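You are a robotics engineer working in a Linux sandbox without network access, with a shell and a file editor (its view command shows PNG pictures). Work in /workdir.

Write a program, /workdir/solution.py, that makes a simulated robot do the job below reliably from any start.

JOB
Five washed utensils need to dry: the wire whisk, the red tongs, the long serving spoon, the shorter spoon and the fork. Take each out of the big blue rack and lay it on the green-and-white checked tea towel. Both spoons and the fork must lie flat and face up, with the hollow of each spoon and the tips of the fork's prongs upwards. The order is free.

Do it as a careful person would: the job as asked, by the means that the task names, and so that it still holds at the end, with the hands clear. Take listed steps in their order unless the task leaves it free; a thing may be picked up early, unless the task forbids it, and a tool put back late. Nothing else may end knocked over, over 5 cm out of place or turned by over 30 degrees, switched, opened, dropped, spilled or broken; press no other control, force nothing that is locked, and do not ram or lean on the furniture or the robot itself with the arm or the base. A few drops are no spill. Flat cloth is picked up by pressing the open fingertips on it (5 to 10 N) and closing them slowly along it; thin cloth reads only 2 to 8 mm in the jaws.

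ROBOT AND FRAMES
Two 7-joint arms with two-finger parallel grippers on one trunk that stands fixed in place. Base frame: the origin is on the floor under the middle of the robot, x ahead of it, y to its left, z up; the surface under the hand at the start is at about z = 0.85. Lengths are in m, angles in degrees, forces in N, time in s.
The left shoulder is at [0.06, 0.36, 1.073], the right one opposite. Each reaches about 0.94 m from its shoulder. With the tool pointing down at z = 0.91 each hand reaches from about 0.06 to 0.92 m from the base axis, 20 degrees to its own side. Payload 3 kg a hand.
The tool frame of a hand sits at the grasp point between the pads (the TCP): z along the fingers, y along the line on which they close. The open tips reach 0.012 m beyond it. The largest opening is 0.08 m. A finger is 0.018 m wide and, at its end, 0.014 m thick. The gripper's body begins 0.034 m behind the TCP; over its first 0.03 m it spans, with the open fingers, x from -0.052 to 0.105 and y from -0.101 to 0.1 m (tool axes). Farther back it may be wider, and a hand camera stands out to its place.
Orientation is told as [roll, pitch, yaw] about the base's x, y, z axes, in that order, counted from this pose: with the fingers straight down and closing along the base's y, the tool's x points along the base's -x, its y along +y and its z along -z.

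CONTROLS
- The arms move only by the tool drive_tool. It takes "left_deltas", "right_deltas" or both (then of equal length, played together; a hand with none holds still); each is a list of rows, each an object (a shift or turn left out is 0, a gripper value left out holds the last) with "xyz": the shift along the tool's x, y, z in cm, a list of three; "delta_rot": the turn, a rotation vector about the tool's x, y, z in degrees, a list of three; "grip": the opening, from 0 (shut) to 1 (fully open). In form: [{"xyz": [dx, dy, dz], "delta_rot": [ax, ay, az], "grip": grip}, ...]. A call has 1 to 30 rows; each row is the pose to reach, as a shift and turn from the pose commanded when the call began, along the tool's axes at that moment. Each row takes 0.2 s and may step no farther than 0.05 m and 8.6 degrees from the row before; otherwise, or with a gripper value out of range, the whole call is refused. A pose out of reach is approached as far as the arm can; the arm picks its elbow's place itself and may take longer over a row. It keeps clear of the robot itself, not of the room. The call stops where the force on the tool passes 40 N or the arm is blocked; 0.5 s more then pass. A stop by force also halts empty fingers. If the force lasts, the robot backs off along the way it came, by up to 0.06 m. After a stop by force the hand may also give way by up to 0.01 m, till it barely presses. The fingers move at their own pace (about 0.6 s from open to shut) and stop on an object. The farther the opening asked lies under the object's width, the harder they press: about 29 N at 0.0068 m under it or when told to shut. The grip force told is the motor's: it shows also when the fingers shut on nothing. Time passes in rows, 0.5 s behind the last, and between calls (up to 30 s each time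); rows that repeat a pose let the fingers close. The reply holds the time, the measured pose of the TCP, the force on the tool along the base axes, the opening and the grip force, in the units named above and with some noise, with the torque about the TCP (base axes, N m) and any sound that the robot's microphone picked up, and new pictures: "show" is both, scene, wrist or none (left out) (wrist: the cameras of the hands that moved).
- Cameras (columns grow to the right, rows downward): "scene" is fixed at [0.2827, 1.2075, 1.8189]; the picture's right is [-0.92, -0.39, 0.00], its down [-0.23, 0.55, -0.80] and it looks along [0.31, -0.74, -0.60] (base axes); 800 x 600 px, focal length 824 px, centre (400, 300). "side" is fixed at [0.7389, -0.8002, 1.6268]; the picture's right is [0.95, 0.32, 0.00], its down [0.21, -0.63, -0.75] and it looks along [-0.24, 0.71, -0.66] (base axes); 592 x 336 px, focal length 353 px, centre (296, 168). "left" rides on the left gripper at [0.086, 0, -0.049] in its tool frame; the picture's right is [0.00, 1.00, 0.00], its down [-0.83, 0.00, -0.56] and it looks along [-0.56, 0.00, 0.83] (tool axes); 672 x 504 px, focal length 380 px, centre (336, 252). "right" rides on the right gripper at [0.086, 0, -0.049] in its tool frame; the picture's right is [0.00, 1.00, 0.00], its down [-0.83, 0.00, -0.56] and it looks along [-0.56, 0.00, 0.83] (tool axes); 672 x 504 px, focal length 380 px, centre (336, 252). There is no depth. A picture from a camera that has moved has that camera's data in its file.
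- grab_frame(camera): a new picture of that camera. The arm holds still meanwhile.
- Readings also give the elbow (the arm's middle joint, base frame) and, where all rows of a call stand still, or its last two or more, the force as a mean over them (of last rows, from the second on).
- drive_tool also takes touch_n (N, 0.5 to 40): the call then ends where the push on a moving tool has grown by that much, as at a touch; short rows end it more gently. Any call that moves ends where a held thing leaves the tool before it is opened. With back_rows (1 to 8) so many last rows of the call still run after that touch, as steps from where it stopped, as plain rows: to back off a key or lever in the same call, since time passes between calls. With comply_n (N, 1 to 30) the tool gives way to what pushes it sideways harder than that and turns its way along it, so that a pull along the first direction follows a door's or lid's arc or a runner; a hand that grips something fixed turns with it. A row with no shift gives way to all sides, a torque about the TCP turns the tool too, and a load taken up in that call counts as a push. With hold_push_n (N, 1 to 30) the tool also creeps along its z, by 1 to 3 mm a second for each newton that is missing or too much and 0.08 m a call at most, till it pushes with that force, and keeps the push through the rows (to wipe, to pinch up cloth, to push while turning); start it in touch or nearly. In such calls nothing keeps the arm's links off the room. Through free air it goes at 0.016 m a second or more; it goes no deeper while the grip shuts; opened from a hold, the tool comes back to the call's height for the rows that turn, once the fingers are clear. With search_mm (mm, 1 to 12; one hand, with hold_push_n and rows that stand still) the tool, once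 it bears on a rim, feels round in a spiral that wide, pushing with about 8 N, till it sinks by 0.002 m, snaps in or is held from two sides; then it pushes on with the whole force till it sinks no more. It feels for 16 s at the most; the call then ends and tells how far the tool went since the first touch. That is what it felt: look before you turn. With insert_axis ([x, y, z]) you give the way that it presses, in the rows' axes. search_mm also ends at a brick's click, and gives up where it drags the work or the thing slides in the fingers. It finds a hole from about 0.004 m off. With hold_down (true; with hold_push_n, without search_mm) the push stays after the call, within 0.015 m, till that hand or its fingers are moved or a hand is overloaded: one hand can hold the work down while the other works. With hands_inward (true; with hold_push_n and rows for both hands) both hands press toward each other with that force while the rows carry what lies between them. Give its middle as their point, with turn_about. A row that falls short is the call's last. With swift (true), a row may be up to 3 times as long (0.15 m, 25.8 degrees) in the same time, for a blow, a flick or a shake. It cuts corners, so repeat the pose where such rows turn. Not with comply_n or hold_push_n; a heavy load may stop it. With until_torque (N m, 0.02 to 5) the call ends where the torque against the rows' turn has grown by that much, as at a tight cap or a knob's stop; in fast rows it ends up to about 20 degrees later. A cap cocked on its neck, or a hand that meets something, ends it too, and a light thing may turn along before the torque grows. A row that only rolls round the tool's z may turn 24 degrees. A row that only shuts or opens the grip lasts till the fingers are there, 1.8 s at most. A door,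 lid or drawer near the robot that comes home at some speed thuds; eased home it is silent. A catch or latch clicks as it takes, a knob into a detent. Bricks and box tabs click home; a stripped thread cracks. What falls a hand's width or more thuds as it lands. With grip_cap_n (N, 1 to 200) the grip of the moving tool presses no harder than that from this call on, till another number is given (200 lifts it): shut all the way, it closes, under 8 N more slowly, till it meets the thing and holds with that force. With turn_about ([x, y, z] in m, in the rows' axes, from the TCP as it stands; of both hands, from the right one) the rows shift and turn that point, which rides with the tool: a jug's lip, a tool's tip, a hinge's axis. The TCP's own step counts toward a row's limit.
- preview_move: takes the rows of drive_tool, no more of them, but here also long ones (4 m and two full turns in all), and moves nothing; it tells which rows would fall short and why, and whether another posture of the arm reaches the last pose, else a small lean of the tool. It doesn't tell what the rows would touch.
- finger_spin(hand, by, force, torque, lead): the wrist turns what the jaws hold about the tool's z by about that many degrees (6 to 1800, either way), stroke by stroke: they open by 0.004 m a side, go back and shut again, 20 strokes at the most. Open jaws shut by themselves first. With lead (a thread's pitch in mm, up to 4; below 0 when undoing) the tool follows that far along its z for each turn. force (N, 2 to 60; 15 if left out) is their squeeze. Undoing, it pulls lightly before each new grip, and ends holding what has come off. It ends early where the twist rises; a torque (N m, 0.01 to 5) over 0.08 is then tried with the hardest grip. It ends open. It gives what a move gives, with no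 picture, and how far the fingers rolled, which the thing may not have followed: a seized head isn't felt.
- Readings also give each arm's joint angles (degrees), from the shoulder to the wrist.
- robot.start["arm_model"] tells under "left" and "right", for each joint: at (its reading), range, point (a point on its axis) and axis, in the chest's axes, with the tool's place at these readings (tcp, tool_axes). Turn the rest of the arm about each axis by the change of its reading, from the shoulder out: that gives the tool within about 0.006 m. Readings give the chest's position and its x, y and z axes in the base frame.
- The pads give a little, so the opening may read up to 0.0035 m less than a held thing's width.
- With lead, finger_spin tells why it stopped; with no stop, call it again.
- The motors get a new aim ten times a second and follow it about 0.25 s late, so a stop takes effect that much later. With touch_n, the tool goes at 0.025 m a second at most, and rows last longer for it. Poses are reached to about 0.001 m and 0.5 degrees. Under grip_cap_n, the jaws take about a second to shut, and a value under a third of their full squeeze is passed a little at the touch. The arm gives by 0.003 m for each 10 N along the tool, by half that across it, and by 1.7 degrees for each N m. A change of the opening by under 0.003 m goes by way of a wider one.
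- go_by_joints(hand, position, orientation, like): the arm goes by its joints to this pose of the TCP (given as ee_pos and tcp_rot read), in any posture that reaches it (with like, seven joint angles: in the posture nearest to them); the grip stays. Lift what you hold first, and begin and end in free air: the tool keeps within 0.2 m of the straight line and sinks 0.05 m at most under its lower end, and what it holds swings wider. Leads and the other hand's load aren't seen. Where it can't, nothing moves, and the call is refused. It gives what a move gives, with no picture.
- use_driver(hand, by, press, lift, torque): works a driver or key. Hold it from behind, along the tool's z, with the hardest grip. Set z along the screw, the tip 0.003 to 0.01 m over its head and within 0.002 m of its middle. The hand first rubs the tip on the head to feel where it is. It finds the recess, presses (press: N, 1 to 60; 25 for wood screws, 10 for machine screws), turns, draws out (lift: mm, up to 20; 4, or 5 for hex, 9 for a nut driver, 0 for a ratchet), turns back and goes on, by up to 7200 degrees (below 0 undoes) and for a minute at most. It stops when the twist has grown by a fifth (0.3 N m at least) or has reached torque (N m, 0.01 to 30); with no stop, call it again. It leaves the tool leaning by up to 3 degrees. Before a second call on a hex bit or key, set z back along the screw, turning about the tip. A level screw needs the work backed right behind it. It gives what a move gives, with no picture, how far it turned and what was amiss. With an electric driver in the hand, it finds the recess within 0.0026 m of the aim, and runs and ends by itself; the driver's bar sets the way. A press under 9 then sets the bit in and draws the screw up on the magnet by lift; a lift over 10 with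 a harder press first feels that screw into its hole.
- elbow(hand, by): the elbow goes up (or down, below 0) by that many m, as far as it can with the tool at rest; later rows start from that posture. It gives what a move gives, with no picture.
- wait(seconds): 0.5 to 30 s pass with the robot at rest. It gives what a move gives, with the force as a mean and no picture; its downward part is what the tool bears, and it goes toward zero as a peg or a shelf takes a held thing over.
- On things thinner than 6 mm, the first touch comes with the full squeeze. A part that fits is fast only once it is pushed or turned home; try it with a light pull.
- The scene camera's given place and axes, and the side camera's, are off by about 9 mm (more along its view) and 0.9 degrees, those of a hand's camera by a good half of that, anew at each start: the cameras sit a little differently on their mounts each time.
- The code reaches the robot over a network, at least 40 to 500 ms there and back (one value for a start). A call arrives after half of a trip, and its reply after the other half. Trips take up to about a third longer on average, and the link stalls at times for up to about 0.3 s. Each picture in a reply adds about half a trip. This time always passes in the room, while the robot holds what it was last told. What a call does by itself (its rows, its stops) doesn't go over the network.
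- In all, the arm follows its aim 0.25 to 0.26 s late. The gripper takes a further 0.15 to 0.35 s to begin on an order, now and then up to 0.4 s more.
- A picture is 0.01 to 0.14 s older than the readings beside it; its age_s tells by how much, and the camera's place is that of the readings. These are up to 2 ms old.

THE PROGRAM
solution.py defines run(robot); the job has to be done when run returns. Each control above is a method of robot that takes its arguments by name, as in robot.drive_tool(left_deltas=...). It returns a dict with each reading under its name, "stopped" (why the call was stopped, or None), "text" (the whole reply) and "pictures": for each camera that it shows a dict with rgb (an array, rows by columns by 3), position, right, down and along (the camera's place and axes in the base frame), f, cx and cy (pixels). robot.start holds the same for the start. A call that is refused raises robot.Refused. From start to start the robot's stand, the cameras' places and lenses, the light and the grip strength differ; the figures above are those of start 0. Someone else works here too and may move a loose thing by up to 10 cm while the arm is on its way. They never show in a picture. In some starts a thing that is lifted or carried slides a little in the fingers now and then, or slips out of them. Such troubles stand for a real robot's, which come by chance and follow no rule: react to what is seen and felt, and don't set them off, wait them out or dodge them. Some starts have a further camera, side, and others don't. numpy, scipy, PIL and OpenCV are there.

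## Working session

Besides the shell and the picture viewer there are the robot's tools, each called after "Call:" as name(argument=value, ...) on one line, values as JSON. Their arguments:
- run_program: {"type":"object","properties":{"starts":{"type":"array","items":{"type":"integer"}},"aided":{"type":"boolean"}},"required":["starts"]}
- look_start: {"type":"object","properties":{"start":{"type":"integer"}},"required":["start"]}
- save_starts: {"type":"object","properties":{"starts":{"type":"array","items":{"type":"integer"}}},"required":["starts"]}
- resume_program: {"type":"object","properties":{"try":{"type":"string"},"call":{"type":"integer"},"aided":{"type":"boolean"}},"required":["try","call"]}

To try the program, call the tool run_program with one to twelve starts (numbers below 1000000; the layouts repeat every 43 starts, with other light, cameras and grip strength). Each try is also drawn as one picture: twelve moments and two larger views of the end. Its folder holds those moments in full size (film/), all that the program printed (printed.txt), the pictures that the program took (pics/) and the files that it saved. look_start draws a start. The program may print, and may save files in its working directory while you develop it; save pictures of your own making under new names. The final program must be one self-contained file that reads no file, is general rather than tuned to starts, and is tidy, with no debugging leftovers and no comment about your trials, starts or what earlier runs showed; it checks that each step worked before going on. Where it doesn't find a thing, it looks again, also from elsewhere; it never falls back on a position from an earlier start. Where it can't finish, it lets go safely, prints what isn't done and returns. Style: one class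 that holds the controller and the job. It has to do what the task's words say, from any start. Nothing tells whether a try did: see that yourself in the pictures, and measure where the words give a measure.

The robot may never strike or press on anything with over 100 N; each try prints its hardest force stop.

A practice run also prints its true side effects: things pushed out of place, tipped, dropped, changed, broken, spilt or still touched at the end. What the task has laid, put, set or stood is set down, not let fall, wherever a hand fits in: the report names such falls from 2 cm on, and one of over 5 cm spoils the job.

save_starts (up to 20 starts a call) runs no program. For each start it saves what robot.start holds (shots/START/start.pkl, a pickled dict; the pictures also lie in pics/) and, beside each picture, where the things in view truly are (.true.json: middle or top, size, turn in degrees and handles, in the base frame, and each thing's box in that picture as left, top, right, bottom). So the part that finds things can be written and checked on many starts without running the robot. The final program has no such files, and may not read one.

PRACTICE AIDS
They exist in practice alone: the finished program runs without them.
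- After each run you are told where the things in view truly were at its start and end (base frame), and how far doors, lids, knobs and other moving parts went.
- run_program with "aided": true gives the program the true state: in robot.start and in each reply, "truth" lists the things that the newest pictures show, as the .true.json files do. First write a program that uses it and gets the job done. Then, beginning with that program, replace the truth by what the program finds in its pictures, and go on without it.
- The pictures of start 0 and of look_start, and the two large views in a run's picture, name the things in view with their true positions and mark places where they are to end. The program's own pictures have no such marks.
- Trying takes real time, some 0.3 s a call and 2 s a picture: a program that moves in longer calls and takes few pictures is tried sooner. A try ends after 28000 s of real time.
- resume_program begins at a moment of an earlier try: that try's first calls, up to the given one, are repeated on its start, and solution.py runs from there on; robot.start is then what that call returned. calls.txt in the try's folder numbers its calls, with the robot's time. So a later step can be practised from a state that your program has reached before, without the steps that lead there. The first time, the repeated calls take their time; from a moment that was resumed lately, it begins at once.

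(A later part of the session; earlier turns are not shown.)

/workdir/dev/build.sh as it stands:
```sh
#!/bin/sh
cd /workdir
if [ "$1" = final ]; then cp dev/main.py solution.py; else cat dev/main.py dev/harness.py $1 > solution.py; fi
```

```bash
cd /workdir && sed -n 450,1000p dev/main.py
```

```text
    return 2 * half_width(name, GRIP_AT[name]) + 0.012


class DryingJob:
    """Moves the arms, looks, and takes the utensils over one by one."""

    def __init__(self, robot):
        self.robot = robot
        self.state = robot.start
        self.aim = {hand: self.pose(hand) for hand in REST}  # the pose that each hand was last told
        self.mount = np.zeros(6)
        self.rack = self.towel = self.surface = None
        self.spots = {}  # for each utensil, the places on the towel where it could be laid
        self.poses = {}  # where each utensil was last seen
        self.laid = set()  # those that were set down on the towel and seen to lie there
        self.origin = None  # the tool pose at which the held utensil was gripped

    # ---- Moving ----
    def pose(self, hand="right"):
        position = np.array(self.state[hand + "_ee_pos"])
        roll, pitch, yaw = self.state[hand + "_tcp_rot"]
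        return position, np.array([wrist_yaw(hand, position, yaw), pitch, roll])

    def opening(self, hand="right"):
        return self.state[hand + "_gripper_width"]

    def holds(self, name, hand="right"):
        return HELD_WIDTH[name][0] < self.opening(hand) < HELD_WIDTH[name][1]

    def settle(self):
        """Lets the arms come to rest, and goes on from where they are."""
        self.state = self.robot.wait(seconds=0.5)
        self.aim = {hand: self.pose(hand) for hand in REST}

    def move(self, position, angles=None, opening=None, step=0.045, hand="right", **options):
        """Drives the tool straight to a pose; tells whether it got there without a stop."""
        start, start_angles = self.aim[hand]
        position = np.asarray(position, float)
        angles = start_angles if angles is None else np.array([wrist_yaw(hand, position, angles[0]), *angles[1:]])
        count = int(max(np.linalg.norm(position - start) / step, np.abs(angles - start_angles).sum() / 8.4)) + 1
        for shares in np.array_split(np.arange(1, count + 1) / count, (count - 1) // 30 + 1):
            origin, axes = self.aim[hand][0], rotation(self.aim[hand][1])
            path = [(start + share * (position - start), start_angles + share * (angles - start_angles)) for share in shares]
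            rows = [{"xyz": (100 * (point - origin) @ axes).tolist(),
                     "delta_rot": Rotation.from_matrix(axes.T @ rotation(turn)).as_rotvec(degrees=True).tolist()}
                    for point, turn in path]
            if opening is not None:
                rows[0]["grip"] = min(opening / MAX_OPENING, 1.0)
            self.state = self.robot.drive_tool(**{hand + "_deltas": rows}, **options)
            self.aim[hand] = path[-1]
            stopped = self.state["stopped"]
            if stopped or self.miss(hand, *path[-1]) > 0.012:
                self.settle()
                if stopped or self.miss(hand, *path[-1]) > 0.008:
                    return False
        return True

    def miss(self, hand, position, angles):
        """How far the tool is from a pose, with ten degrees counted like 17 mm."""
        here, turned = self.pose(hand)
        return np.linalg.norm(here - position) + 0.1 * Rotation.from_matrix(rotation(turned).T @ rotation(angles)).magnitude()

    def move_to_height(self, height, hand="right", **options):
        return self.move([*self.aim[hand][0][:2], height], hand=hand, **options)

    def rise(self, hand="right"):
        """Lifts the hand above the rack's rim; a lost load stops the arm once, so it tries twice."""
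        return any(self.aim[hand][0][2] > TRAVEL_Z - 0.01 or self.move_to_height(TRAVEL_Z, hand, step=0.03) for _ in range(2))

    def travel(self, position, angles, opening=None, hand="right"):
        """Goes to a pose, or to above it if it is lower than the way over the rack's rim."""
        return self.rise(hand) and self.move([*position[:2], max(position[2], TRAVEL_Z)], angles, opening, hand=hand)

    def set_fingers(self, opening, hand="right"):
        for _ in range(2):
            self.state = self.robot.drive_tool(**{hand + "_deltas": [{"grip": min(opening / MAX_OPENING, 1.0)}] * 2})
            if not self.state["stopped"]:
                return
            self.settle()

    def feel_down(self, lowest, force, hand="right"):
        """Lowers the tool slowly till it touches something; tells whether it did."""
        return not self.move_to_height(lowest, hand, step=0.001, touch_n=force)

    def release(self, opening, hand="right"):
        """Opens the fingers little by little and draws them up and away."""
        for width in np.arange(opening, self.opening(hand) + 0.003, -0.012)[::-1]:
            self.set_fingers(width, hand)
        self.move_to_height(self.aim[hand][0][2] + 0.025, hand, step=0.008)
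        self.rise(hand)

    def let_go(self):
        """Puts back whatever a hand still holds, and raises the hands."""
        for hand in REST:
            if self.state[hand + "_grip_force"] > 3 and self.opening(hand) > 0.0015:
                if hand == "right" and self.aim[hand][0][2] > RACK_RIM_Z:
                    self.travel(*self.origin)
                elif hand == "left":
                    self.travel(self.towel[0], (self.towel[1] + 180, LEAN, 0), hand=hand)
                self.move_to_height(COUNTER_Z, hand, step=0.003, touch_n=3)
                self.release(self.opening(hand) + 0.025, hand)
            self.rise(hand)

    def park(self, hand):
        if np.linalg.norm(self.aim[hand][0] - REST[hand]) > 0.02:
            self.travel(REST[hand], (0, 0, 0), MAX_OPENING, hand)

    # ---- Looking ----
    def picture(self):
        """A new view from the right hand's camera, with the fingers blanked out."""
        self.settle()
        view = remount(make_view(self.robot.grab_frame(camera="right")["pictures"]["right"]), self.mount)
        position, angles = self.pose()
        slack = 0.002 if self.mount.any() else 0.012
        for side in (-1, 1):
            corners = [(x * (0.01 + slack), side * (self.opening() / 2 + y), z)
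                       for x in (-1, 1) for z, outer in ((FINGERTIP + slack, 0.015), (-0.034, 0.032))
                       for y in (-slack, outer + slack)]
            pixels = project(view, position + np.array(corners) @ rotation(angles).T)
            cv2.fillConvexPoly(view["colour"], cv2.convexHull(pixels.astype(np.int32)), (np.nan,) * 3)
        return view

    def look(self, target, offset, yaw):
        """A view of a point from this offset, or from as near to that as the arm reaches."""
        eye = target + offset
        while stretch("right", *viewing_pose(target, eye, yaw)) > WRIST_REACH and eye[0] > 0.2:
            eye = eye - 0.01 * heading(azimuth("right", eye))
        self.travel(*viewing_pose(target, eye, yaw), MAX_OPENING)
        return self.picture()

    def locate(self, what, height, channel):
        """Roughly where the large green or blue thing is; if the first pictures don't show it, looks along the counter."""
        views = [make_view(picture) for picture in self.robot.start["pictures"].values()]
        ahead = np.array([0.5, 0.0, height])
        for aside in (0.0, -0.35, 0.3, -0.65, None):
            found = [box for view in views if (box := outline([view], plane(ahead, 0, (0.5, 0.9), 0.002), channel))]
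            if found:
                return max(found, key=lambda box: box[2].prod())[0]
            if aside is None:
                raise RuntimeError(f"the {what} is nowhere to be seen")
            views = [self.look(ahead + [0, aside, 0], np.array([-0.1, 0, 0.42]), 0.0)]

    def map_towel(self, centre):
        """Looks at the towel from several sides, for the camera's mount and the towel's outline and folds."""
        out = azimuth("right", centre)
        stations = ((0, -0.04, 0.0, 0.0), (0, -0.14, 0.07, 0.04), (0, -0.14, -0.08, -0.04),
                    (70, -0.03, -0.08, 0.0), (140, -0.10, 0.06, 0.04), (140, 0.02, -0.04, -0.04))
        views = [self.look(centre + aim * heading(out + 90),
                           ahead * heading(out) + (aside - aim) * heading(out + 90) + [0, 0, 0.37], out + turn)
                 for turn, ahead, aside, aim in stations]
        if not self.mount.any():
            self.mount = fit_mount(views, centre)
            views = [remount(view, self.mount) for view in views]
        self.towel = outline(views, plane(centre, 0, (0.33, 0.33), 0.002), GREEN)
        if self.towel is None:
            raise RuntimeError("the towel's outline can't be made out")
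        self.surface = relief(views, *self.towel[:2], self.towel[2] + [0.052, 0.028])
        middle, yaw, half_size = outline(views, cv2.resize(self.surface, None, fx=2, fy=2), GREEN) or self.towel
        self.towel = np.array([*middle[:2], CLOTH_Z]), yaw, half_size
        self.spots = {}

    def view_rack(self, centre, turn=0.0):
        """Views into the rack from above and at a slant; they also give the rack's outline."""
        floor = np.array([*centre[:2], RACK_FLOOR_Z])
        views = [self.look(floor, [0, 0, 0.34] - 0.19 * heading(turn), turn),
                 self.look(floor, np.array([0, 0, 0.48]), 90 + turn)][::-1]
        rack = outline(views, plane(np.array([*centre[:2], RACK_RIM_Z]), 0, (0.36, 0.36), 0.002), BLUE)
        if rack is not None and np.abs(rack[2] - RACK_HALF_SIZE).max() < 0.012:
            self.rack = rack[0], rack[1], np.full(2, RACK_HALF_SIZE)
        return views

    def view_towel(self, ahead=0.0):
        """Views of the towel from above and from either side of the laid utensils."""
        centre, yaw, _ = self.towel
        stations = ((0.0, 0.0, 0.0, 0.38, 180), (-0.06, -0.03, 0.16, 0.24, 180),
                    (0.1, -0.03, -0.06, 0.22, 90), (-0.08, 0.0, -0.24, 0.22, 90))
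        return [self.look(centre + aim * heading(yaw + 90),
                          (forward + ahead) * heading(yaw) + (aside - aim) * heading(yaw + 90) + [0, 0, up], yaw + turn)
                for aim, forward, aside, up, turn in stations]

    def find_rack(self, centre):
        """Outlines the rack, and finds the utensils in it."""
        for turn in (0.0, 90.0, -90.0):
            views = self.view_rack(centre, turn)
            if self.rack is not None:
                return self.search_rack(views)
            rough = outline(views, plane(centre, 0, (0.45, 0.45), 0.002), BLUE)
            centre = centre if rough is None else rough[0]
        raise RuntimeError("the rack's outline can't be made out")

    def missing(self):
        return [name for name in SHAPES if name not in self.poses]

    def search_rack(self, views):
        floor = np.array([*self.rack[0][:2], RACK_FLOOR_Z]), self.rack[1], self.rack[2] - RACK_WALL
        self.poses.update(search(views, self.missing(), floor, (0.008, 0.002, 0.001, 2, 0.5, 0), self.poses))

    def survey(self):
        """Finds all utensils whose place isn't known: in the rack, else on the counter, and then from elsewhere."""
        for turn, ahead in ((0.0, 0.0), (90.0, -0.06)):
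            if self.missing():
                self.poses = {name: pose for name, pose in self.poses.items() if within(self.rack, pose[:3]) < 0}
                self.search_rack(self.view_rack(self.rack[0], turn))
            if self.missing():
                self.poses.update(search(self.view_towel(ahead), self.missing(), (*self.towel[:2], self.towel[2] + 0.08),
                                         (0.008, 0.003, 0.004, 2, 2, 5), self.poses))

    def still_there(self, name, view):
        """Tells whether the view shows the utensil where it was, and notes its exact pose; else forgets its place."""
        before = self.poses.pop(name)
        pose, score = refine([view], name, before, (0.02, 0.002, 0, 1, 0, 0))
        along, aside = (abs((pose - before)[:3] @ heading(before[3] + turn)) for turn in (0, 90))
        if score > SEEN and along < 0.015 and aside < 0.006 and abs(pose[3] - before[3]) < 4:
            self.poses[name] = pose
        return name in self.poses

    def check_rack(self):
        """Looks whether the utensils in the rack still lie where they were."""
        inside = [name for name, pose in self.poses.items() if within(self.rack, pose[:3]) > 0]
        if inside and not self.missing():
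            view = self.look(np.array([*self.rack[0][:2], RACK_FLOOR_Z]), np.array([-0.12, 0, 0.36]), 0.0)
            for name in inside:
                self.still_there(name, view)

    def check_laid(self, names, views, spread):
        """Keeps as laid those that the views show on the towel, flat and face up if they have to be."""
        for name in names:
            before = self.poses.pop(name)
            starts = [before] + ([turned_over(name, before)] if name in FACE_UP and len(views) > 1 else [])
            pose, score = max((refine(views, name, start, spread) for start in starts), key=lambda fit: fit[1])
            if score > SEEN:
                self.poses[name] = pose
            if (score <= SEEN or np.mean(within(self.towel, spine(name, pose)) > 0) < 0.8
                    or name in FACE_UP and tilt(pose) > MAX_TILT):
                self.laid.discard(name)

    # ---- Choosing ----
    def ground(self, pose):
        return RACK_FLOOR_Z if within(self.rack, pose[:3]) > 0 else CLOTH_Z

    def obstacles(self, name):
        return np.vstack([walls(self.rack)] + [skin(other, pose) for other, pose in self.poses.items() if other != name])

    def cover(self, name, pose, fingers=False):
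        """How near each point of the towel's grid is to the utensil, or to the fingers letting it go."""
        distance = distance_to(name, pose, self.surface)
        if fingers:
            along, aside = ((self.surface - pose[:3]) @ heading(pose[3] + turn) for turn in (0, 90))
            distance = np.minimum(distance, np.maximum(np.abs(along - GRIP_AT[name]) - 0.01,
                                                       np.abs(aside) - release_opening(name) / 2 - 0.014))
        return np.float32(np.clip(1 - distance / 0.007, 0, 1))

    def find_spots(self, name):
        """For each lane across the towel and either way round, the best pose for the utensil and its cost."""
        middle, yaw, half_size = self.towel
        lengthwise, sideways = np.gradient(self.surface[..., 2], 0.004)
        inside = within(self.towel, self.surface)
        unevenness = np.minimum(sideways ** 2 + 0.05 * lengthwise ** 2, 0.4) + 5 * (self.surface[..., 2] - COUNTER_Z)
        burden = np.where(inside > 0.008, NEEDS_LEVEL[name] * unevenness, 0) + np.clip(0.3 - 30 * inside, 0, 0.6)
        rack, spots = walls(self.rack), []
        for lane, facing in itertools.product(np.arange(0.012 - half_size[1], half_size[1] - 0.012, 0.004), (1, -1)):
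            options = []
            for shift in (0.0, -0.015, 0.015, -0.03, 0.03):
                pose = np.array([*middle + lane * heading(yaw + 90) + shift * heading(yaw), yaw + 90 - 90 * facing, 0, 0])
                grip = hand_pose(pose, GRIP_AT[name], facing)
                if reachable(*grip) and clearance(*grip, MAX_OPENING, rack) > 0.005:
                    cover = self.cover(name, pose)
                    ends = 0.3 + ((self.surface - pose[:3]) @ heading(yaw) / sections(name)[:, 0].max()) ** 2
                    weight = ends * cover / np.maximum(cover.sum(axis=1, keepdims=True), 1)
                    options.append((np.average(burden, weights=weight) + 0.1 * abs(shift), facing, pose))
            spots += sorted(options, key=lambda option: option[0])[:1]
        if not spots:
            raise RuntimeError("the towel is out of reach")
        return spots

    def choose_spot(self, name, facing=None):
        """The pose for this utensil that leaves the best places for the others, and the way round to hold it."""
        names = [name] + [other for other in SHAPES if other != name and other not in self.laid]
        for other in set(names) - set(self.spots):
            self.spots[other] = self.find_spots(other)
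        bare, with_fingers = ([np.array([self.cover(other, pose, fingers).ravel() for _, _, pose in self.spots[other]])
                               for other in names] for fingers in (False, True))
        taken = sum((self.cover(other, pose).ravel() for other, pose in self.poses.items() if other != name),
                    np.zeros(bare[0].shape[1]))
        costs = [np.array([cost for cost, _, _ in self.spots[other]]) + 0.004 * covers @ taken
                 for other, covers in zip(names, with_fingers)]
        if facing is not None:
            costs[0] += [way != facing for _, way, _ in self.spots[name]]
        index = cheapest(costs, lambda earlier, later: 0.004 * bare[earlier] @ with_fingers[later].T)[0]
        return self.spots[name][index][1:]

    def choose_grasp(self, name, facing):
        """The grasp with the most room: (tool position, angles, opening, place along the utensil, facing), or None."""
        pose, obstacles, options = self.poses[name], self.obstacles(name), []
        best = GRIP_AT[name] - HANDOVER_GAP * is_face_down(name, pose)
        for way, slide in itertools.product((1, -1), (0.0, -0.012, 0.012, -0.025, -0.04)):
            position, angles = hand_pose(np.array([*pose[:2], self.ground(pose), *pose[3:]]), best + slide, way)
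            if not reachable(position, angles):
                continue
            for aside, play in itertools.product(np.arange(-0.028, 0.029, 0.004), (0.012, 0.008, 0.005)):
                opening = 2 * (half_width(name, best + slide) + abs(aside) + play)
                spot = position + aside * heading(pose[3] + 90)
                if opening <= MAX_OPENING and (room := clearance(spot, angles, opening, obstacles)) > 0.002:
                    cost = 0.03 * (way != facing) + 0.7 * abs(slide) + abs(aside) - play - 3 * min(room, 0.006)
                    options.append((cost, (spot, angles, opening, best + slide, way)))
        return min(options, key=lambda option: option[0])[1] if options else None

    def choose_pull(self, name):
        """The tool pose from which the shut fingers can draw the utensil away from the rack's wall, and how far."""
        pose, obstacles, options = self.poses[name], self.obstacles(name), []
        (middle, yaw, _), ground, own = self.rack, self.ground(pose), skin(name, pose)
        outward = max((yaw + turn for turn in (0, 90, 180, 270)), key=lambda way: (pose[:3] - middle) @ heading(way))
        to_wall = outward + 180 * (within(self.rack, pose[:3]) < 0)
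        for pitch, slide, behind in itertools.product((-10, -18, -25), (0.0, -0.02, 0.02, -0.045, -0.07),
                                                      (0.016, 0.01, 0.0)):
            along = GRIP_AT[name] + slide
            reach = behind + half_width(name, along) if behind else 0.003
            position = np.array([*pose[:2], ground + tip_depth(pitch) + 0.001]) + along * heading(pose[3])
            position, angles = position + reach * heading(to_wall), np.array([to_wall, pitch, 0.0])
            way = max(0.125 - abs(within(self.rack, position) - RACK_WALL / 2), 0.03) + reach
            if (reachable(position, angles) and clearance(position, angles, None, own) > 0.002
                    and all(clearance(position - share * way * heading(to_wall), angles, 0.0, obstacles) > 0.001
                            for share in (0.0, 0.3, 0.6))):
                options.append((0.2 * abs(slide) - 2 * behind - 0.0003 * pitch, (position, angles, way)))
        return min(options, key=lambda option: option[0])[1] if options else None

    # ---- The job ----
    def pull_clear(self, name, position, angles, way):
        """Sets the shut fingers behind or on a utensil that lies too near a wall, and draws it away."""
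        del self.poses[name]
        if not (self.travel(position, angles, 0.0) and self.move_to_height(position[2] + 0.09)):
            return
        self.settle()
        if self.move(position + [0, 0, 0.004], angles, step=0.003, touch_n=2.5):
            self.feel_down(position[2] - 0.004, 2.5)
        if self.aim["right"][0][2] < position[2] + 0.002:
            self.move_to_height(self.aim["right"][0][2] + 0.002)
            self.move(self.aim["right"][0] - way * heading(angles[0]), step=0.005, touch_n=5)
        elif self.aim["right"][0][2] < position[2] + 0.032:
            self.move(self.aim["right"][0] - 0.03 * heading(angles[0]), step=0.003, hold_push_n=2.5)
            self.settle()

    def pick(self, name, facing):
        """Grips the utensil and lifts it a little; gives the place along it and the way round that it is held."""
        position, angles, _, _, facing = self.choose_grasp(name, facing)
        if not (self.travel(position, angles, MAX_OPENING) and self.move(position + [0, 0, 0.07], angles, step=0.02)
                and self.still_there(name, self.picture())):
            return None
        grasp = self.choose_grasp(name, facing)
        if grasp is None or grasp[4] != facing:
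            return None
        position, angles, opening, along, _ = grasp
        if not (self.move(position + [0, 0, 0.06], angles, opening, step=0.003)
                and self.move(position + [0, 0, 0.005], angles, step=0.005, touch_n=4)):
            return None
        if self.feel_down(position[2] - 0.006, 2.5):
            self.move_to_height(self.aim["right"][0][2] + (0.0015 if within(self.rack, position) > 0 else 0.003))
        self.origin = self.aim["right"]
        self.set_fingers(0.0)
        if self.holds(name) and self.move_to_height(position[2] + 0.02, step=0.005) and self.holds(name):
            return along, facing
        return None

    def turn_over(self, name, along, facing):
        """Passes the face-down utensil to the left hand, which takes it from its other side."""
        pose, (gripped, gripped_angles) = self.poses[name], self.origin
        in_hand = rotation(gripped_angles).T @ frame(np.array([*pose[:5], 180.0]))
        offset = (pose[:3] - gripped) @ rotation(gripped_angles) * [1, 0, 1]
        giving = np.array([180.0 - LEAN, 0.0, -90.0])
        grip, grip_angles = hand_pose(np.array([0, 0, -0.003, 0, 0, 0]), along + HANDOVER_GAP, facing)
        position = MEETING + rotation(giving) @ (offset + in_hand @ grip)
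        axes = rotation(giving) @ in_hand @ rotation(grip_angles)
        taking = Rotation.from_matrix(axes @ TOOL_DOWN).as_euler("ZYX", degrees=True)
        if not (self.move(MEETING + [0, -0.05, 0]) and self.move(MEETING, giving) and self.holds(name)
                and self.move(position - 0.12 * axes[:, 2] + [0, 0, 0.05], (180, 0, 0), 0.04, hand="left")
                and self.move(position - 0.05 * axes[:, 2], taking, hand="left")):
            return False
        self.settle()
        if self.move(MEETING, giving) and self.move(position, taking, step=0.004, hand="left", touch_n=4):
            self.set_fingers(0.0, "left")
        giver, way = ("right", rotation(giving)[:, 2]) if self.holds(name, "left") else ("left", axes[:, 2])
        self.set_fingers(0.04, giver)
        self.move(self.aim[giver][0] - 0.08 * way, step=0.015, hand=giver)
        self.park(giver)
        return self.holds(name, "left")

    def set_down(self, name, along, facing, hand):
        """Carries the held utensil to its place on the towel and lets it go there; tells whether that worked."""
        _, pose = self.choose_spot(name, facing)
        position, angles = hand_pose(pose, along, facing)
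        if not (self.travel(position, angles, hand=hand) and self.holds(name, hand)
                and self.move(position + [0, 0, 0.04], angles, step=0.02, hand=hand) and self.holds(name, hand)):
            return False
        self.settle()
        self.move(position + [0, 0, 0.006], angles, step=0.005, hand=hand, touch_n=3)
        for force in (2.5, 5, 9):
            touched = self.feel_down(position[2] - 0.01, force, hand)
            if not touched or self.aim[hand][0][2] < position[2] + 0.008:
                break
        if not (touched and self.holds(name, hand)):
            return False
        self.move_to_height(self.aim[hand][0][2] + 0.001, hand)
        self.release(release_opening(name), hand)
        self.poses[name] = pose
        return True

    def transfer(self, name, facing):
        """Takes one utensil to the towel and looks at the result."""
        hold, hand = self.pick(name, facing), "right"
        done = hold and self.travel(self.rack[0], (self.towel[1] + 180, LEAN, 0)) and self.holds(name)
        if done and is_face_down(name, self.poses[name]):
            done = self.turn_over(name, *hold)
            hold, hand = (hold[0] + HANDOVER_GAP, hold[1]), "left"
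        done = done and self.set_down(name, *hold, hand)
        self.let_go()
        self.park("left")
        if done:
            self.laid.add(name)
            view = self.look(self.poses[name][:3], np.array([0, 0, 0.3]), self.towel[1] + 180)
            self.check_laid([name], [view], (0.008, 0.005, 0, 2, 0, 0))
        else:
            self.poses.pop(name, None)

    def next_step(self, tries):
        """Moves the first utensil that can be gripped, else makes room round one; tells whether there was one."""
        waiting = sorted((name for name in SHAPES if name in self.poses and name not in self.laid and tries[name] < MAX_TRIES),
                         key=lambda name: tries[name] // 2)
        for name in waiting:
            if self.choose_grasp(name, 1):
                tries[name] += 1
                self.transfer(name, self.choose_spot(name)[0])
                return True
        for name in waiting:
            if pull := self.choose_pull(name):
                tries[name] += 1
                self.pull_clear(name, *pull)
                return True
        return False

    def work(self):
        self.park("left")
        rack = self.locate("rack", RACK_RIM_Z, BLUE)
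        self.map_towel(self.locate("towel", CLOTH_Z, GREEN))
        self.find_rack(rack)
        tries = dict.fromkeys(SHAPES, 0)
        for _ in range(3):
            self.survey()
            while self.next_step(tries):
                self.check_rack()
                self.survey()
            self.check_laid(sorted(self.laid), self.view_towel(), (0.005, 0.003, 0.003, 2, 2, 8))
            if len(self.laid) == len(SHAPES):
                return

    def run(self):
        try:
            self.work()
        except (RuntimeError, self.robot.Refused) as trouble:
            print("Stopped early:", trouble)
        self.let_go()
        self.park("right")
        left = [name for name in SHAPES if name not in self.laid]
        print("Not laid on the towel: " + ", ".join(left) if left else "All five utensils lie on the towel.")


def run(robot):
    DryingJob(robot).run()
```

```bash
cd /workdir && cat dev/harness.py dev/rec.py dev/pm.py
```

```text
# ======== practice harness ========
import pickle as _pk, time as _time, traceback as _tb
np.set_printoptions(precision=4, suppress=True, linewidth=200)
_R = [None]
def log(*a):
    with open('log.txt', 'a') as f: print(f'[{len(_R[0].calls) - 1 if _R[0] else 0}]', *a, file=f)
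def _short(x):
    if isinstance(x, np.ndarray): return np.array2string(x.round(3) if x.shape != (6,) else np.append(x[:3].round(4), x[3:].round(1)), separator=',').replace(' ', '')
    if isinstance(x, dict): return '{' + ' '.join(f'{k}:{_short(v)}' for k, v in x.items()) + '}' if 'colour' not in x else 'view'
    if isinstance(x, (list, tuple)): return '(' + ' '.join(map(_short, x)) + ')'
    return f'{x:.4g}' if isinstance(x, float) else str(x)
class _Rec:
    def __init__(s, robot):
        s._r = robot; s.start = robot.start; s.Refused = robot.Refused; s.calls = [('start', {}, robot.start)]; s.truth = {}; s.notes = []
        s.see(robot.start)
    def see(s, out):
        for t in out.get('truth') or []:
            if t['name'] in SHAPES or 'towel' in t['name'] or 'rack' in t['name']:
                o = s.truth.get(t['name'])
                held = out.get('right_grip_force', 9) > 3 and out.get('right_gripper_width', 1) > 0.002 and out.get('right_ee_pos') and np.linalg.norm(np.subtract(out['right_ee_pos'], t['centre'])) < 0.08
                if o and not (held and abs(o.get('tilt', 0) - t.get('tilt', 0)) < 4) and (np.abs(np.subtract(o['centre'], t['centre'])).max() > 0.004 or abs(wrap(o.get('yaw',0) - t.get('yaw',0))) > 3 or abs(o.get('tilt',0) - t.get('tilt',0)) > 4):
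                    log('  TRUTH', t['name'], o['centre'], o.get('yaw',0), '->', t['centre'], t.get('yaw',0), 'tilt', t.get('tilt',0))
                s.truth[t['name']] = t
    def __getattr__(s, name):
        def call(**kw):
            out = getattr(s._r, name)(**kw); s.calls.append((name, kw, out)); s.see(out)
            if out.get('stopped'): log('  STOP', out['stopped'].split(': ')[-1][:36], out['right_ee_pos'], out['right_ft_force'], out['right_gripper_width'])
            return out
        return call
def _wrap(owner, name):
    fn = getattr(owner, name) if owner else globals()[name]
    def inner(*a, **k):
        t = _time.process_time(); out = fn(*a, **k)
        extra = ''
        if owner: extra = f'z={a[0].pose()[0][2]:.4f} w={a[0].opening():.4f}'
        if name == 'map_towel': extra = _short(a[0].towel) + _short(a[0].mount * 1000)
        if name == 'find_rack': extra = _short(a[0].rack)
        if name == 'check_laid': extra = str(sorted(a[0].laid))
        log(name, _short([x for x in a if isinstance(x, (str, int, float))]), '->', _short(out), extra, f'{_time.process_time() - t:.1f}s')
        _R[0].notes.append((len(_R[0].calls), name, {k: v for k, v in vars(a[0]).items() if k in ('mount', 'rack', 'towel')} if owner else {}, dict(a[0].poses) if owner else {}))
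        return out
    setattr(owner, name, inner) if owner else globals().__setitem__(name, inner)
for _n in 'map_towel find_rack choose_spot still_there pick set_down check_laid turn_over pull_clear choose_pull'.split():
    if hasattr(DryingJob, _n): _wrap(DryingJob, _n)
_wrap(None, 'search')
_refine = refine
def refine(views, name, pose, spread, *a, **k):
    out = _refine(views, name, pose, spread, *a, **k)
    import sys
    if sys._getframe(1).f_code.co_name in ('still_there', 'check_laid') or sys._getframe(2).f_code.co_name == 'check_laid':
        t = _R[0].truth.get(name)
        log('  fit', name, _short(out), *(['true', t['centre'], t['yaw'], t['tilt']] if t else []))
    return out
_run = run
def run(robot):
    rec = _R[0] = _Rec(robot); t0 = _time.process_time()
    try: _run(rec)
    except Exception: log(_tb.format_exc()); raise
    finally:
        log('END', 'clock', [o['clock'] for _, _, o in rec.calls if 'clock' in o][-1], 'cpu', round(_time.process_time() - t0), {n: rec.truth[n]['tilt'] for n in SHAPES if n in rec.truth})
        for _, _, out in rec.calls:
            for p in (out.get('pictures') or {}).values():
                p['jpg'] = cv2.imencode('.jpg', p['rgb'], [cv2.IMWRITE_JPEG_QUALITY, 98, cv2.IMWRITE_JPEG_SAMPLING_FACTOR, cv2.IMWRITE_JPEG_SAMPLING_FACTOR_444])[1]; del p['rgb']
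        _pk.dump(rec.calls, open('rec.pkl', 'wb')); _pk.dump(rec.notes, open('notes.pkl', 'wb'))
import pickle,cv2,numpy as np
def load(d):
    C=pickle.load(open(d+'/rec.pkl','rb'))
    for _,_,o in C:
        for p in (o.get('pictures') or {}).values(): p['rgb']=cv2.imdecode(p.pop('jpg'),cv2.IMREAD_COLOR)
    return C
def pics(d):
    out=[]; last=None
    for i,(n,kw,o) in enumerate(load(d)):
        if n=='grab_frame':
            p=o['pictures'][kw['camera']]; p.update(call=i,cam=kw['camera'],state=last,truth={t['name']:t for t in o.get('truth') or []}); out.append(p)
        elif 'right_ee_pos' in o: last=o
    return out
def views(d):
    "list of (call, view, state, truth so far)"
    import main
    N=pickle.load(open(d+'/notes.pkl','rb')); info=[n[2] for n in N if n[2].get('rack') is not None]
    info=info[0] if info else dict(mount=np.zeros(6),rack=None,towel=None)
    out=[]; last=None; T={}
    for i,(n,kw,o) in enumerate(load(d)):
        T=dict(T,**{t['name']:t for t in o.get('truth') or []})
        if n=='grab_frame':
            class R:
                start=last
                def wait(**k): return last
                def grab_frame(**k): return o
            j=main.DryingJob(R); j.mount=info['mount']; v=j.picture(); v.update(call=i,state=last,truth=T,rgb=o['pictures']['right']['rgb']); out.append(v)
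        elif 'right_ee_pos' in o: last=o
    return out,info
def tpose(T,n,z=None):
    import main
    t=T[n]; c=np.array(t['centre'][:2])
    if n=='tongs': c=c-0.014*main.heading(t['yaw']+90)[:2]
    return np.array([*c,z or (0.863 if t['centre'][2]>0.869 and n!='whisk' or t['centre'][2]>0.886 else 0.851),t['yaw'],0,0])
def draw(view, name, pose, im, col=(0,255,255)):
    from main import sections,frame,project
    shape=sections(name); A=frame(pose); mid=pose[:3]+shape[:,:3]@A.T
    n=np.cross(A[:,0],mid-view['position']); n/=np.linalg.norm(n,axis=1,keepdims=True)
    e=np.linalg.norm(n@A[:,1:]*shape[:,3:5],axis=1,keepdims=True); k=im.shape[1]/view['colour'].shape[1]
    for sg in (-1,1):
        for p in (project(view,mid+sg*n*e)+0.5)*k:
            if abs(p).max()<5000: cv2.circle(im,(int(p[0]),int(p[1])),1,col,-1)
import sys; sys.path.insert(0,'dev')
from rec import *
P=pics(sys.argv[1]); cols=int(sys.argv[2]); idx=[int(a) for a in sys.argv[3:]] or range(len(P))
ims=[]; w=min(672,1700//cols)
for i in idx:
    im=cv2.resize(P[i]['rgb'],(w,w*3//4),interpolation=cv2.INTER_AREA)[:,:,::-1].copy(); cv2.putText(im,f"{i} c{P[i]['call']}",(5,20),0,0.7,(0,255,255),2); ims.append(im)
while len(ims)%cols: ims.append(ims[0]*0)
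cv2.imwrite('dev/v.png',np.vstack([np.hstack(ims[i:i+cols]) for i in range(0,len(ims),cols)]))
```

```bash
cd /workdir && dev/build.sh && python3 -c "import solution" && nproc
```

```text
2
```

Call:
run_program(starts=[1,3,4,9], aided=true)

```text
start 1: the program ran to its end; ended at 1664 s after 610 calls; force stops 2, the hardest at 40 N; side effects: cup rack was pushed out of place; dish towel was pushed out of place; picture: runs/012_start1/film.png
truly, at the start (base frame, m): whisk middle [0.63, -0.48, 0.89], turned -90.0 degrees; checked tea towel middle [0.474, 0.0, 0.858]; tongs middle [0.575, -0.475, 0.878], turned -90.0 degrees; serving spoon middle [0.49, -0.48, 0.874], turned -90.0 degrees; spoon middle [0.42, -0.48, 0.872], turned -90.0 degrees; fork middle [0.35, -0.48, 0.874], turned -90.0 degrees; blue cup rack middle [0.49, -0.5, 0.901], turned -90.0 degrees; middle bench drawer middle [0.418, 0.01, 0.713], slid to 0.0 (shut 0.0, open 0.4); wine glass middle [0.84, -0.21, 0.952], turned -90.0 degrees
truly, at the end (base frame, m): whisk middle [0.594, -0.275, 0.89], turned -101.0 degrees; checked tea towel middle [0.476, 0.074, 0.862]; tongs middle [0.469, 0.057, 0.881], turned 157.0 degrees; serving spoon middle [0.456, -0.248, 0.874], turned -101.0 degrees; spoon middle [0.388, -0.234, 0.872], turned -101.0 degrees; fork middle [0.319, -0.221, 0.874], turned -101.0 degrees; blue cup rack middle [0.453, -0.27, 0.901], turned -101.0 degrees; tea-stained mug middle [0.562, 0.56, 0.897], turned 85.0 degrees
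truly, parts that move: middle bench drawer slides from 0 (shut) to 400 (open) mm: 0 at the start, 0 to 0 on the way, 0 at the end; spray bottle trigger turns from 0 (shut) to 20 (open) degrees: -0 at the start, -0 to -0 on the way, -0 at the end
Not laid on the towel: tongs, serving spoon, spoon, fork, whisk

start 3: the program ran to its end; ended at 504 s after 215 calls; force stops 0; side effects: none; picture: runs/012_start3/film.png
truly, at the start (base frame, m): whisk middle [0.68, -0.28, 0.89], turned -90.0 degrees; checked tea towel middle [0.524, 0.2, 0.858]; tongs middle [0.625, -0.275, 0.878], turned -90.0 degrees; serving spoon middle [0.54, -0.28, 0.874], turned -90.0 degrees; spoon middle [0.47, -0.28, 0.872], turned -90.0 degrees; fork middle [0.4, -0.28, 0.874], turned -90.0 degrees; blue cup rack middle [0.54, -0.3, 0.901], turned -90.0 degrees; tumbler middle [0.84, 0.25, 0.896], turned -90.0 degrees; espresso cup middle [0.83, 0.1, 0.878], turned -110.0 degrees; mug middle [0.88, 0.402, 0.897], turned -90.0 degrees; wine glass middle [0.89, -0.01, 0.952], turned -90.0 degrees; milk pan middle [0.68, 0.64, 0.899], turned 90.0 degrees; middle bench drawer middle [0.468, 0.21, 0.713], slid to 0.0 (shut 0.0, open 0.4)
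truly, at the end (base frame, m): whisk middle [0.503, 0.356, 0.877], turned 5.0 degrees; checked tea towel middle [0.519, 0.206, 0.855]; tongs middle [0.52, 0.206, 0.867], turned -171.0 degrees; serving spoon middle [0.503, 0.304, 0.867], turned -175.0 degrees; spoon middle [0.501, 0.083, 0.861], turned 5.0 degrees; fork middle [0.495, 0.118, 0.863], turned -174.0 degrees; blue cup rack middle [0.54, -0.3, 0.901], turned -90.0 degrees
truly, parts that move: middle bench drawer slides from 0 (shut) to 400 (open) mm: 0 at the start, 0 to 0 on the way, 0 at the end; right bench drawer slides from 0 (shut) to 400 (open) mm: 0 at the start, 0 to 0 on the way, 0 at the end
All five utensils lie on the towel.

start 4: the program ran to its end; ended at 419 s after 205 calls; force stops 0; side effects: none; picture: runs/012_start4/film.png
truly, at the start (base frame, m): whisk middle [0.63, -0.48, 0.89], turned -90.0 degrees; checked tea towel middle [0.474, 0.0, 0.858]; tongs middle [0.575, -0.475, 0.878], turned -90.0 degrees; serving spoon middle [0.49, -0.48, 0.874], turned -90.0 degrees; spoon middle [0.42, -0.48, 0.872], turned -90.0 degrees; fork middle [0.35, -0.48, 0.874], turned -90.0 degrees; tumbler middle [0.79, 0.05, 0.896], turned -90.0 degrees; blue cup rack middle [0.49, -0.5, 0.901], turned -90.0 degrees; mug middle [0.83, 0.202, 0.897], turned -90.0 degrees; espresso cup middle [0.78, -0.1, 0.878], turned -110.0 degrees; milk pan middle [0.63, 0.44, 0.899], turned 90.0 degrees; wine glass middle [0.84, -0.21, 0.952], turned -90.0 degrees; red sink plug middle [0.96, 0.07, 0.866], turned -90.0 degrees
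truly, at the end (base frame, m): whisk middle [0.489, -0.128, 0.877], turned -174.0 degrees; checked tea towel middle [0.473, 0.002, 0.856]; tongs middle [0.471, 0.001, 0.867], turned -174.0 degrees; serving spoon middle [0.455, 0.154, 0.862], turned 5.0 degrees; spoon middle [0.428, 0.11, 0.86], turned -174.0 degrees; fork middle [0.449, -0.085, 0.863], turned -174.0 degrees; blue cup rack middle [0.49, -0.5, 0.901], turned -90.0 degrees; tea-stained mug middle [0.562, 0.56, 0.897], turned 85.0 degrees
truly, parts that move: middle bench drawer slides from 0 (shut) to 400 (open) mm: 0 at the start, 0 to 0 on the way, 0 at the end; spray bottle trigger turns from 0 (shut) to 20 (open) degrees: -0 at the start, -0 to -0 on the way, -0 at the end
solution.py:278: RuntimeWarning: invalid value encountered in arccos
  return np.degrees(np.arccos(frame(pose)[2, 2]))
All five utensils lie on the towel.

start 9: the program ran to its end; ended at 718 s after 317 calls; force stops 0; side effects: none; picture: runs/012_start9/film.png
truly, at the start (base frame, m): whisk middle [0.68, -0.28, 0.89], turned -90.0 degrees; checked tea towel middle [0.524, 0.2, 0.858]; tongs middle [0.625, -0.275, 0.878], turned -90.0 degrees; serving spoon middle [0.54, -0.28, 0.874], turned -90.0 degrees; spoon middle [0.47, -0.28, 0.872], turned -90.0 degrees; fork middle [0.4, -0.28, 0.874], turned -90.0 degrees; blue cup rack middle [0.54, -0.3, 0.901], turned -90.0 degrees; wine glass middle [0.89, -0.01, 0.952], turned -90.0 degrees; used side plate middle [0.91, -0.15, 0.86], turned -90.0 degrees; saucer middle [0.875, -0.426, 0.879], turned -89.0 degrees; saucer middle [0.875, -0.425, 0.872], turned -78.0 degrees; tumbler middle [0.84, 0.25, 0.896], turned -90.0 degrees
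truly, at the end (base frame, m): whisk middle [0.501, 0.36, 0.878], turned 5.0 degrees; checked tea towel middle [0.523, 0.206, 0.855]; tongs middle [0.522, 0.209, 0.867], turned -172.0 degrees; serving spoon middle [0.534, 0.087, 0.862], turned 6.0 degrees; spoon middle [0.485, 0.316, 0.861], turned -173.0 degrees; fork middle [0.5, 0.118, 0.863], turned -173.0 degrees; blue cup rack middle [0.54, -0.3, 0.901], turned -90.0 degrees
truly, parts that move: middle bench drawer slides from 0 (shut) to 400 (open) mm: 0 at the start, 0 to 0 on the way, 0 at the end; right bench drawer slides from 0 (shut) to 400 (open) mm: 0 at the start, 0 to 0 on the way, 0 at the end
solution.py:278: RuntimeWarning: invalid value encountered in arccos
  return np.degrees(np.arccos(frame(pose)[2, 2]))
Not laid on the towel: whisk
```

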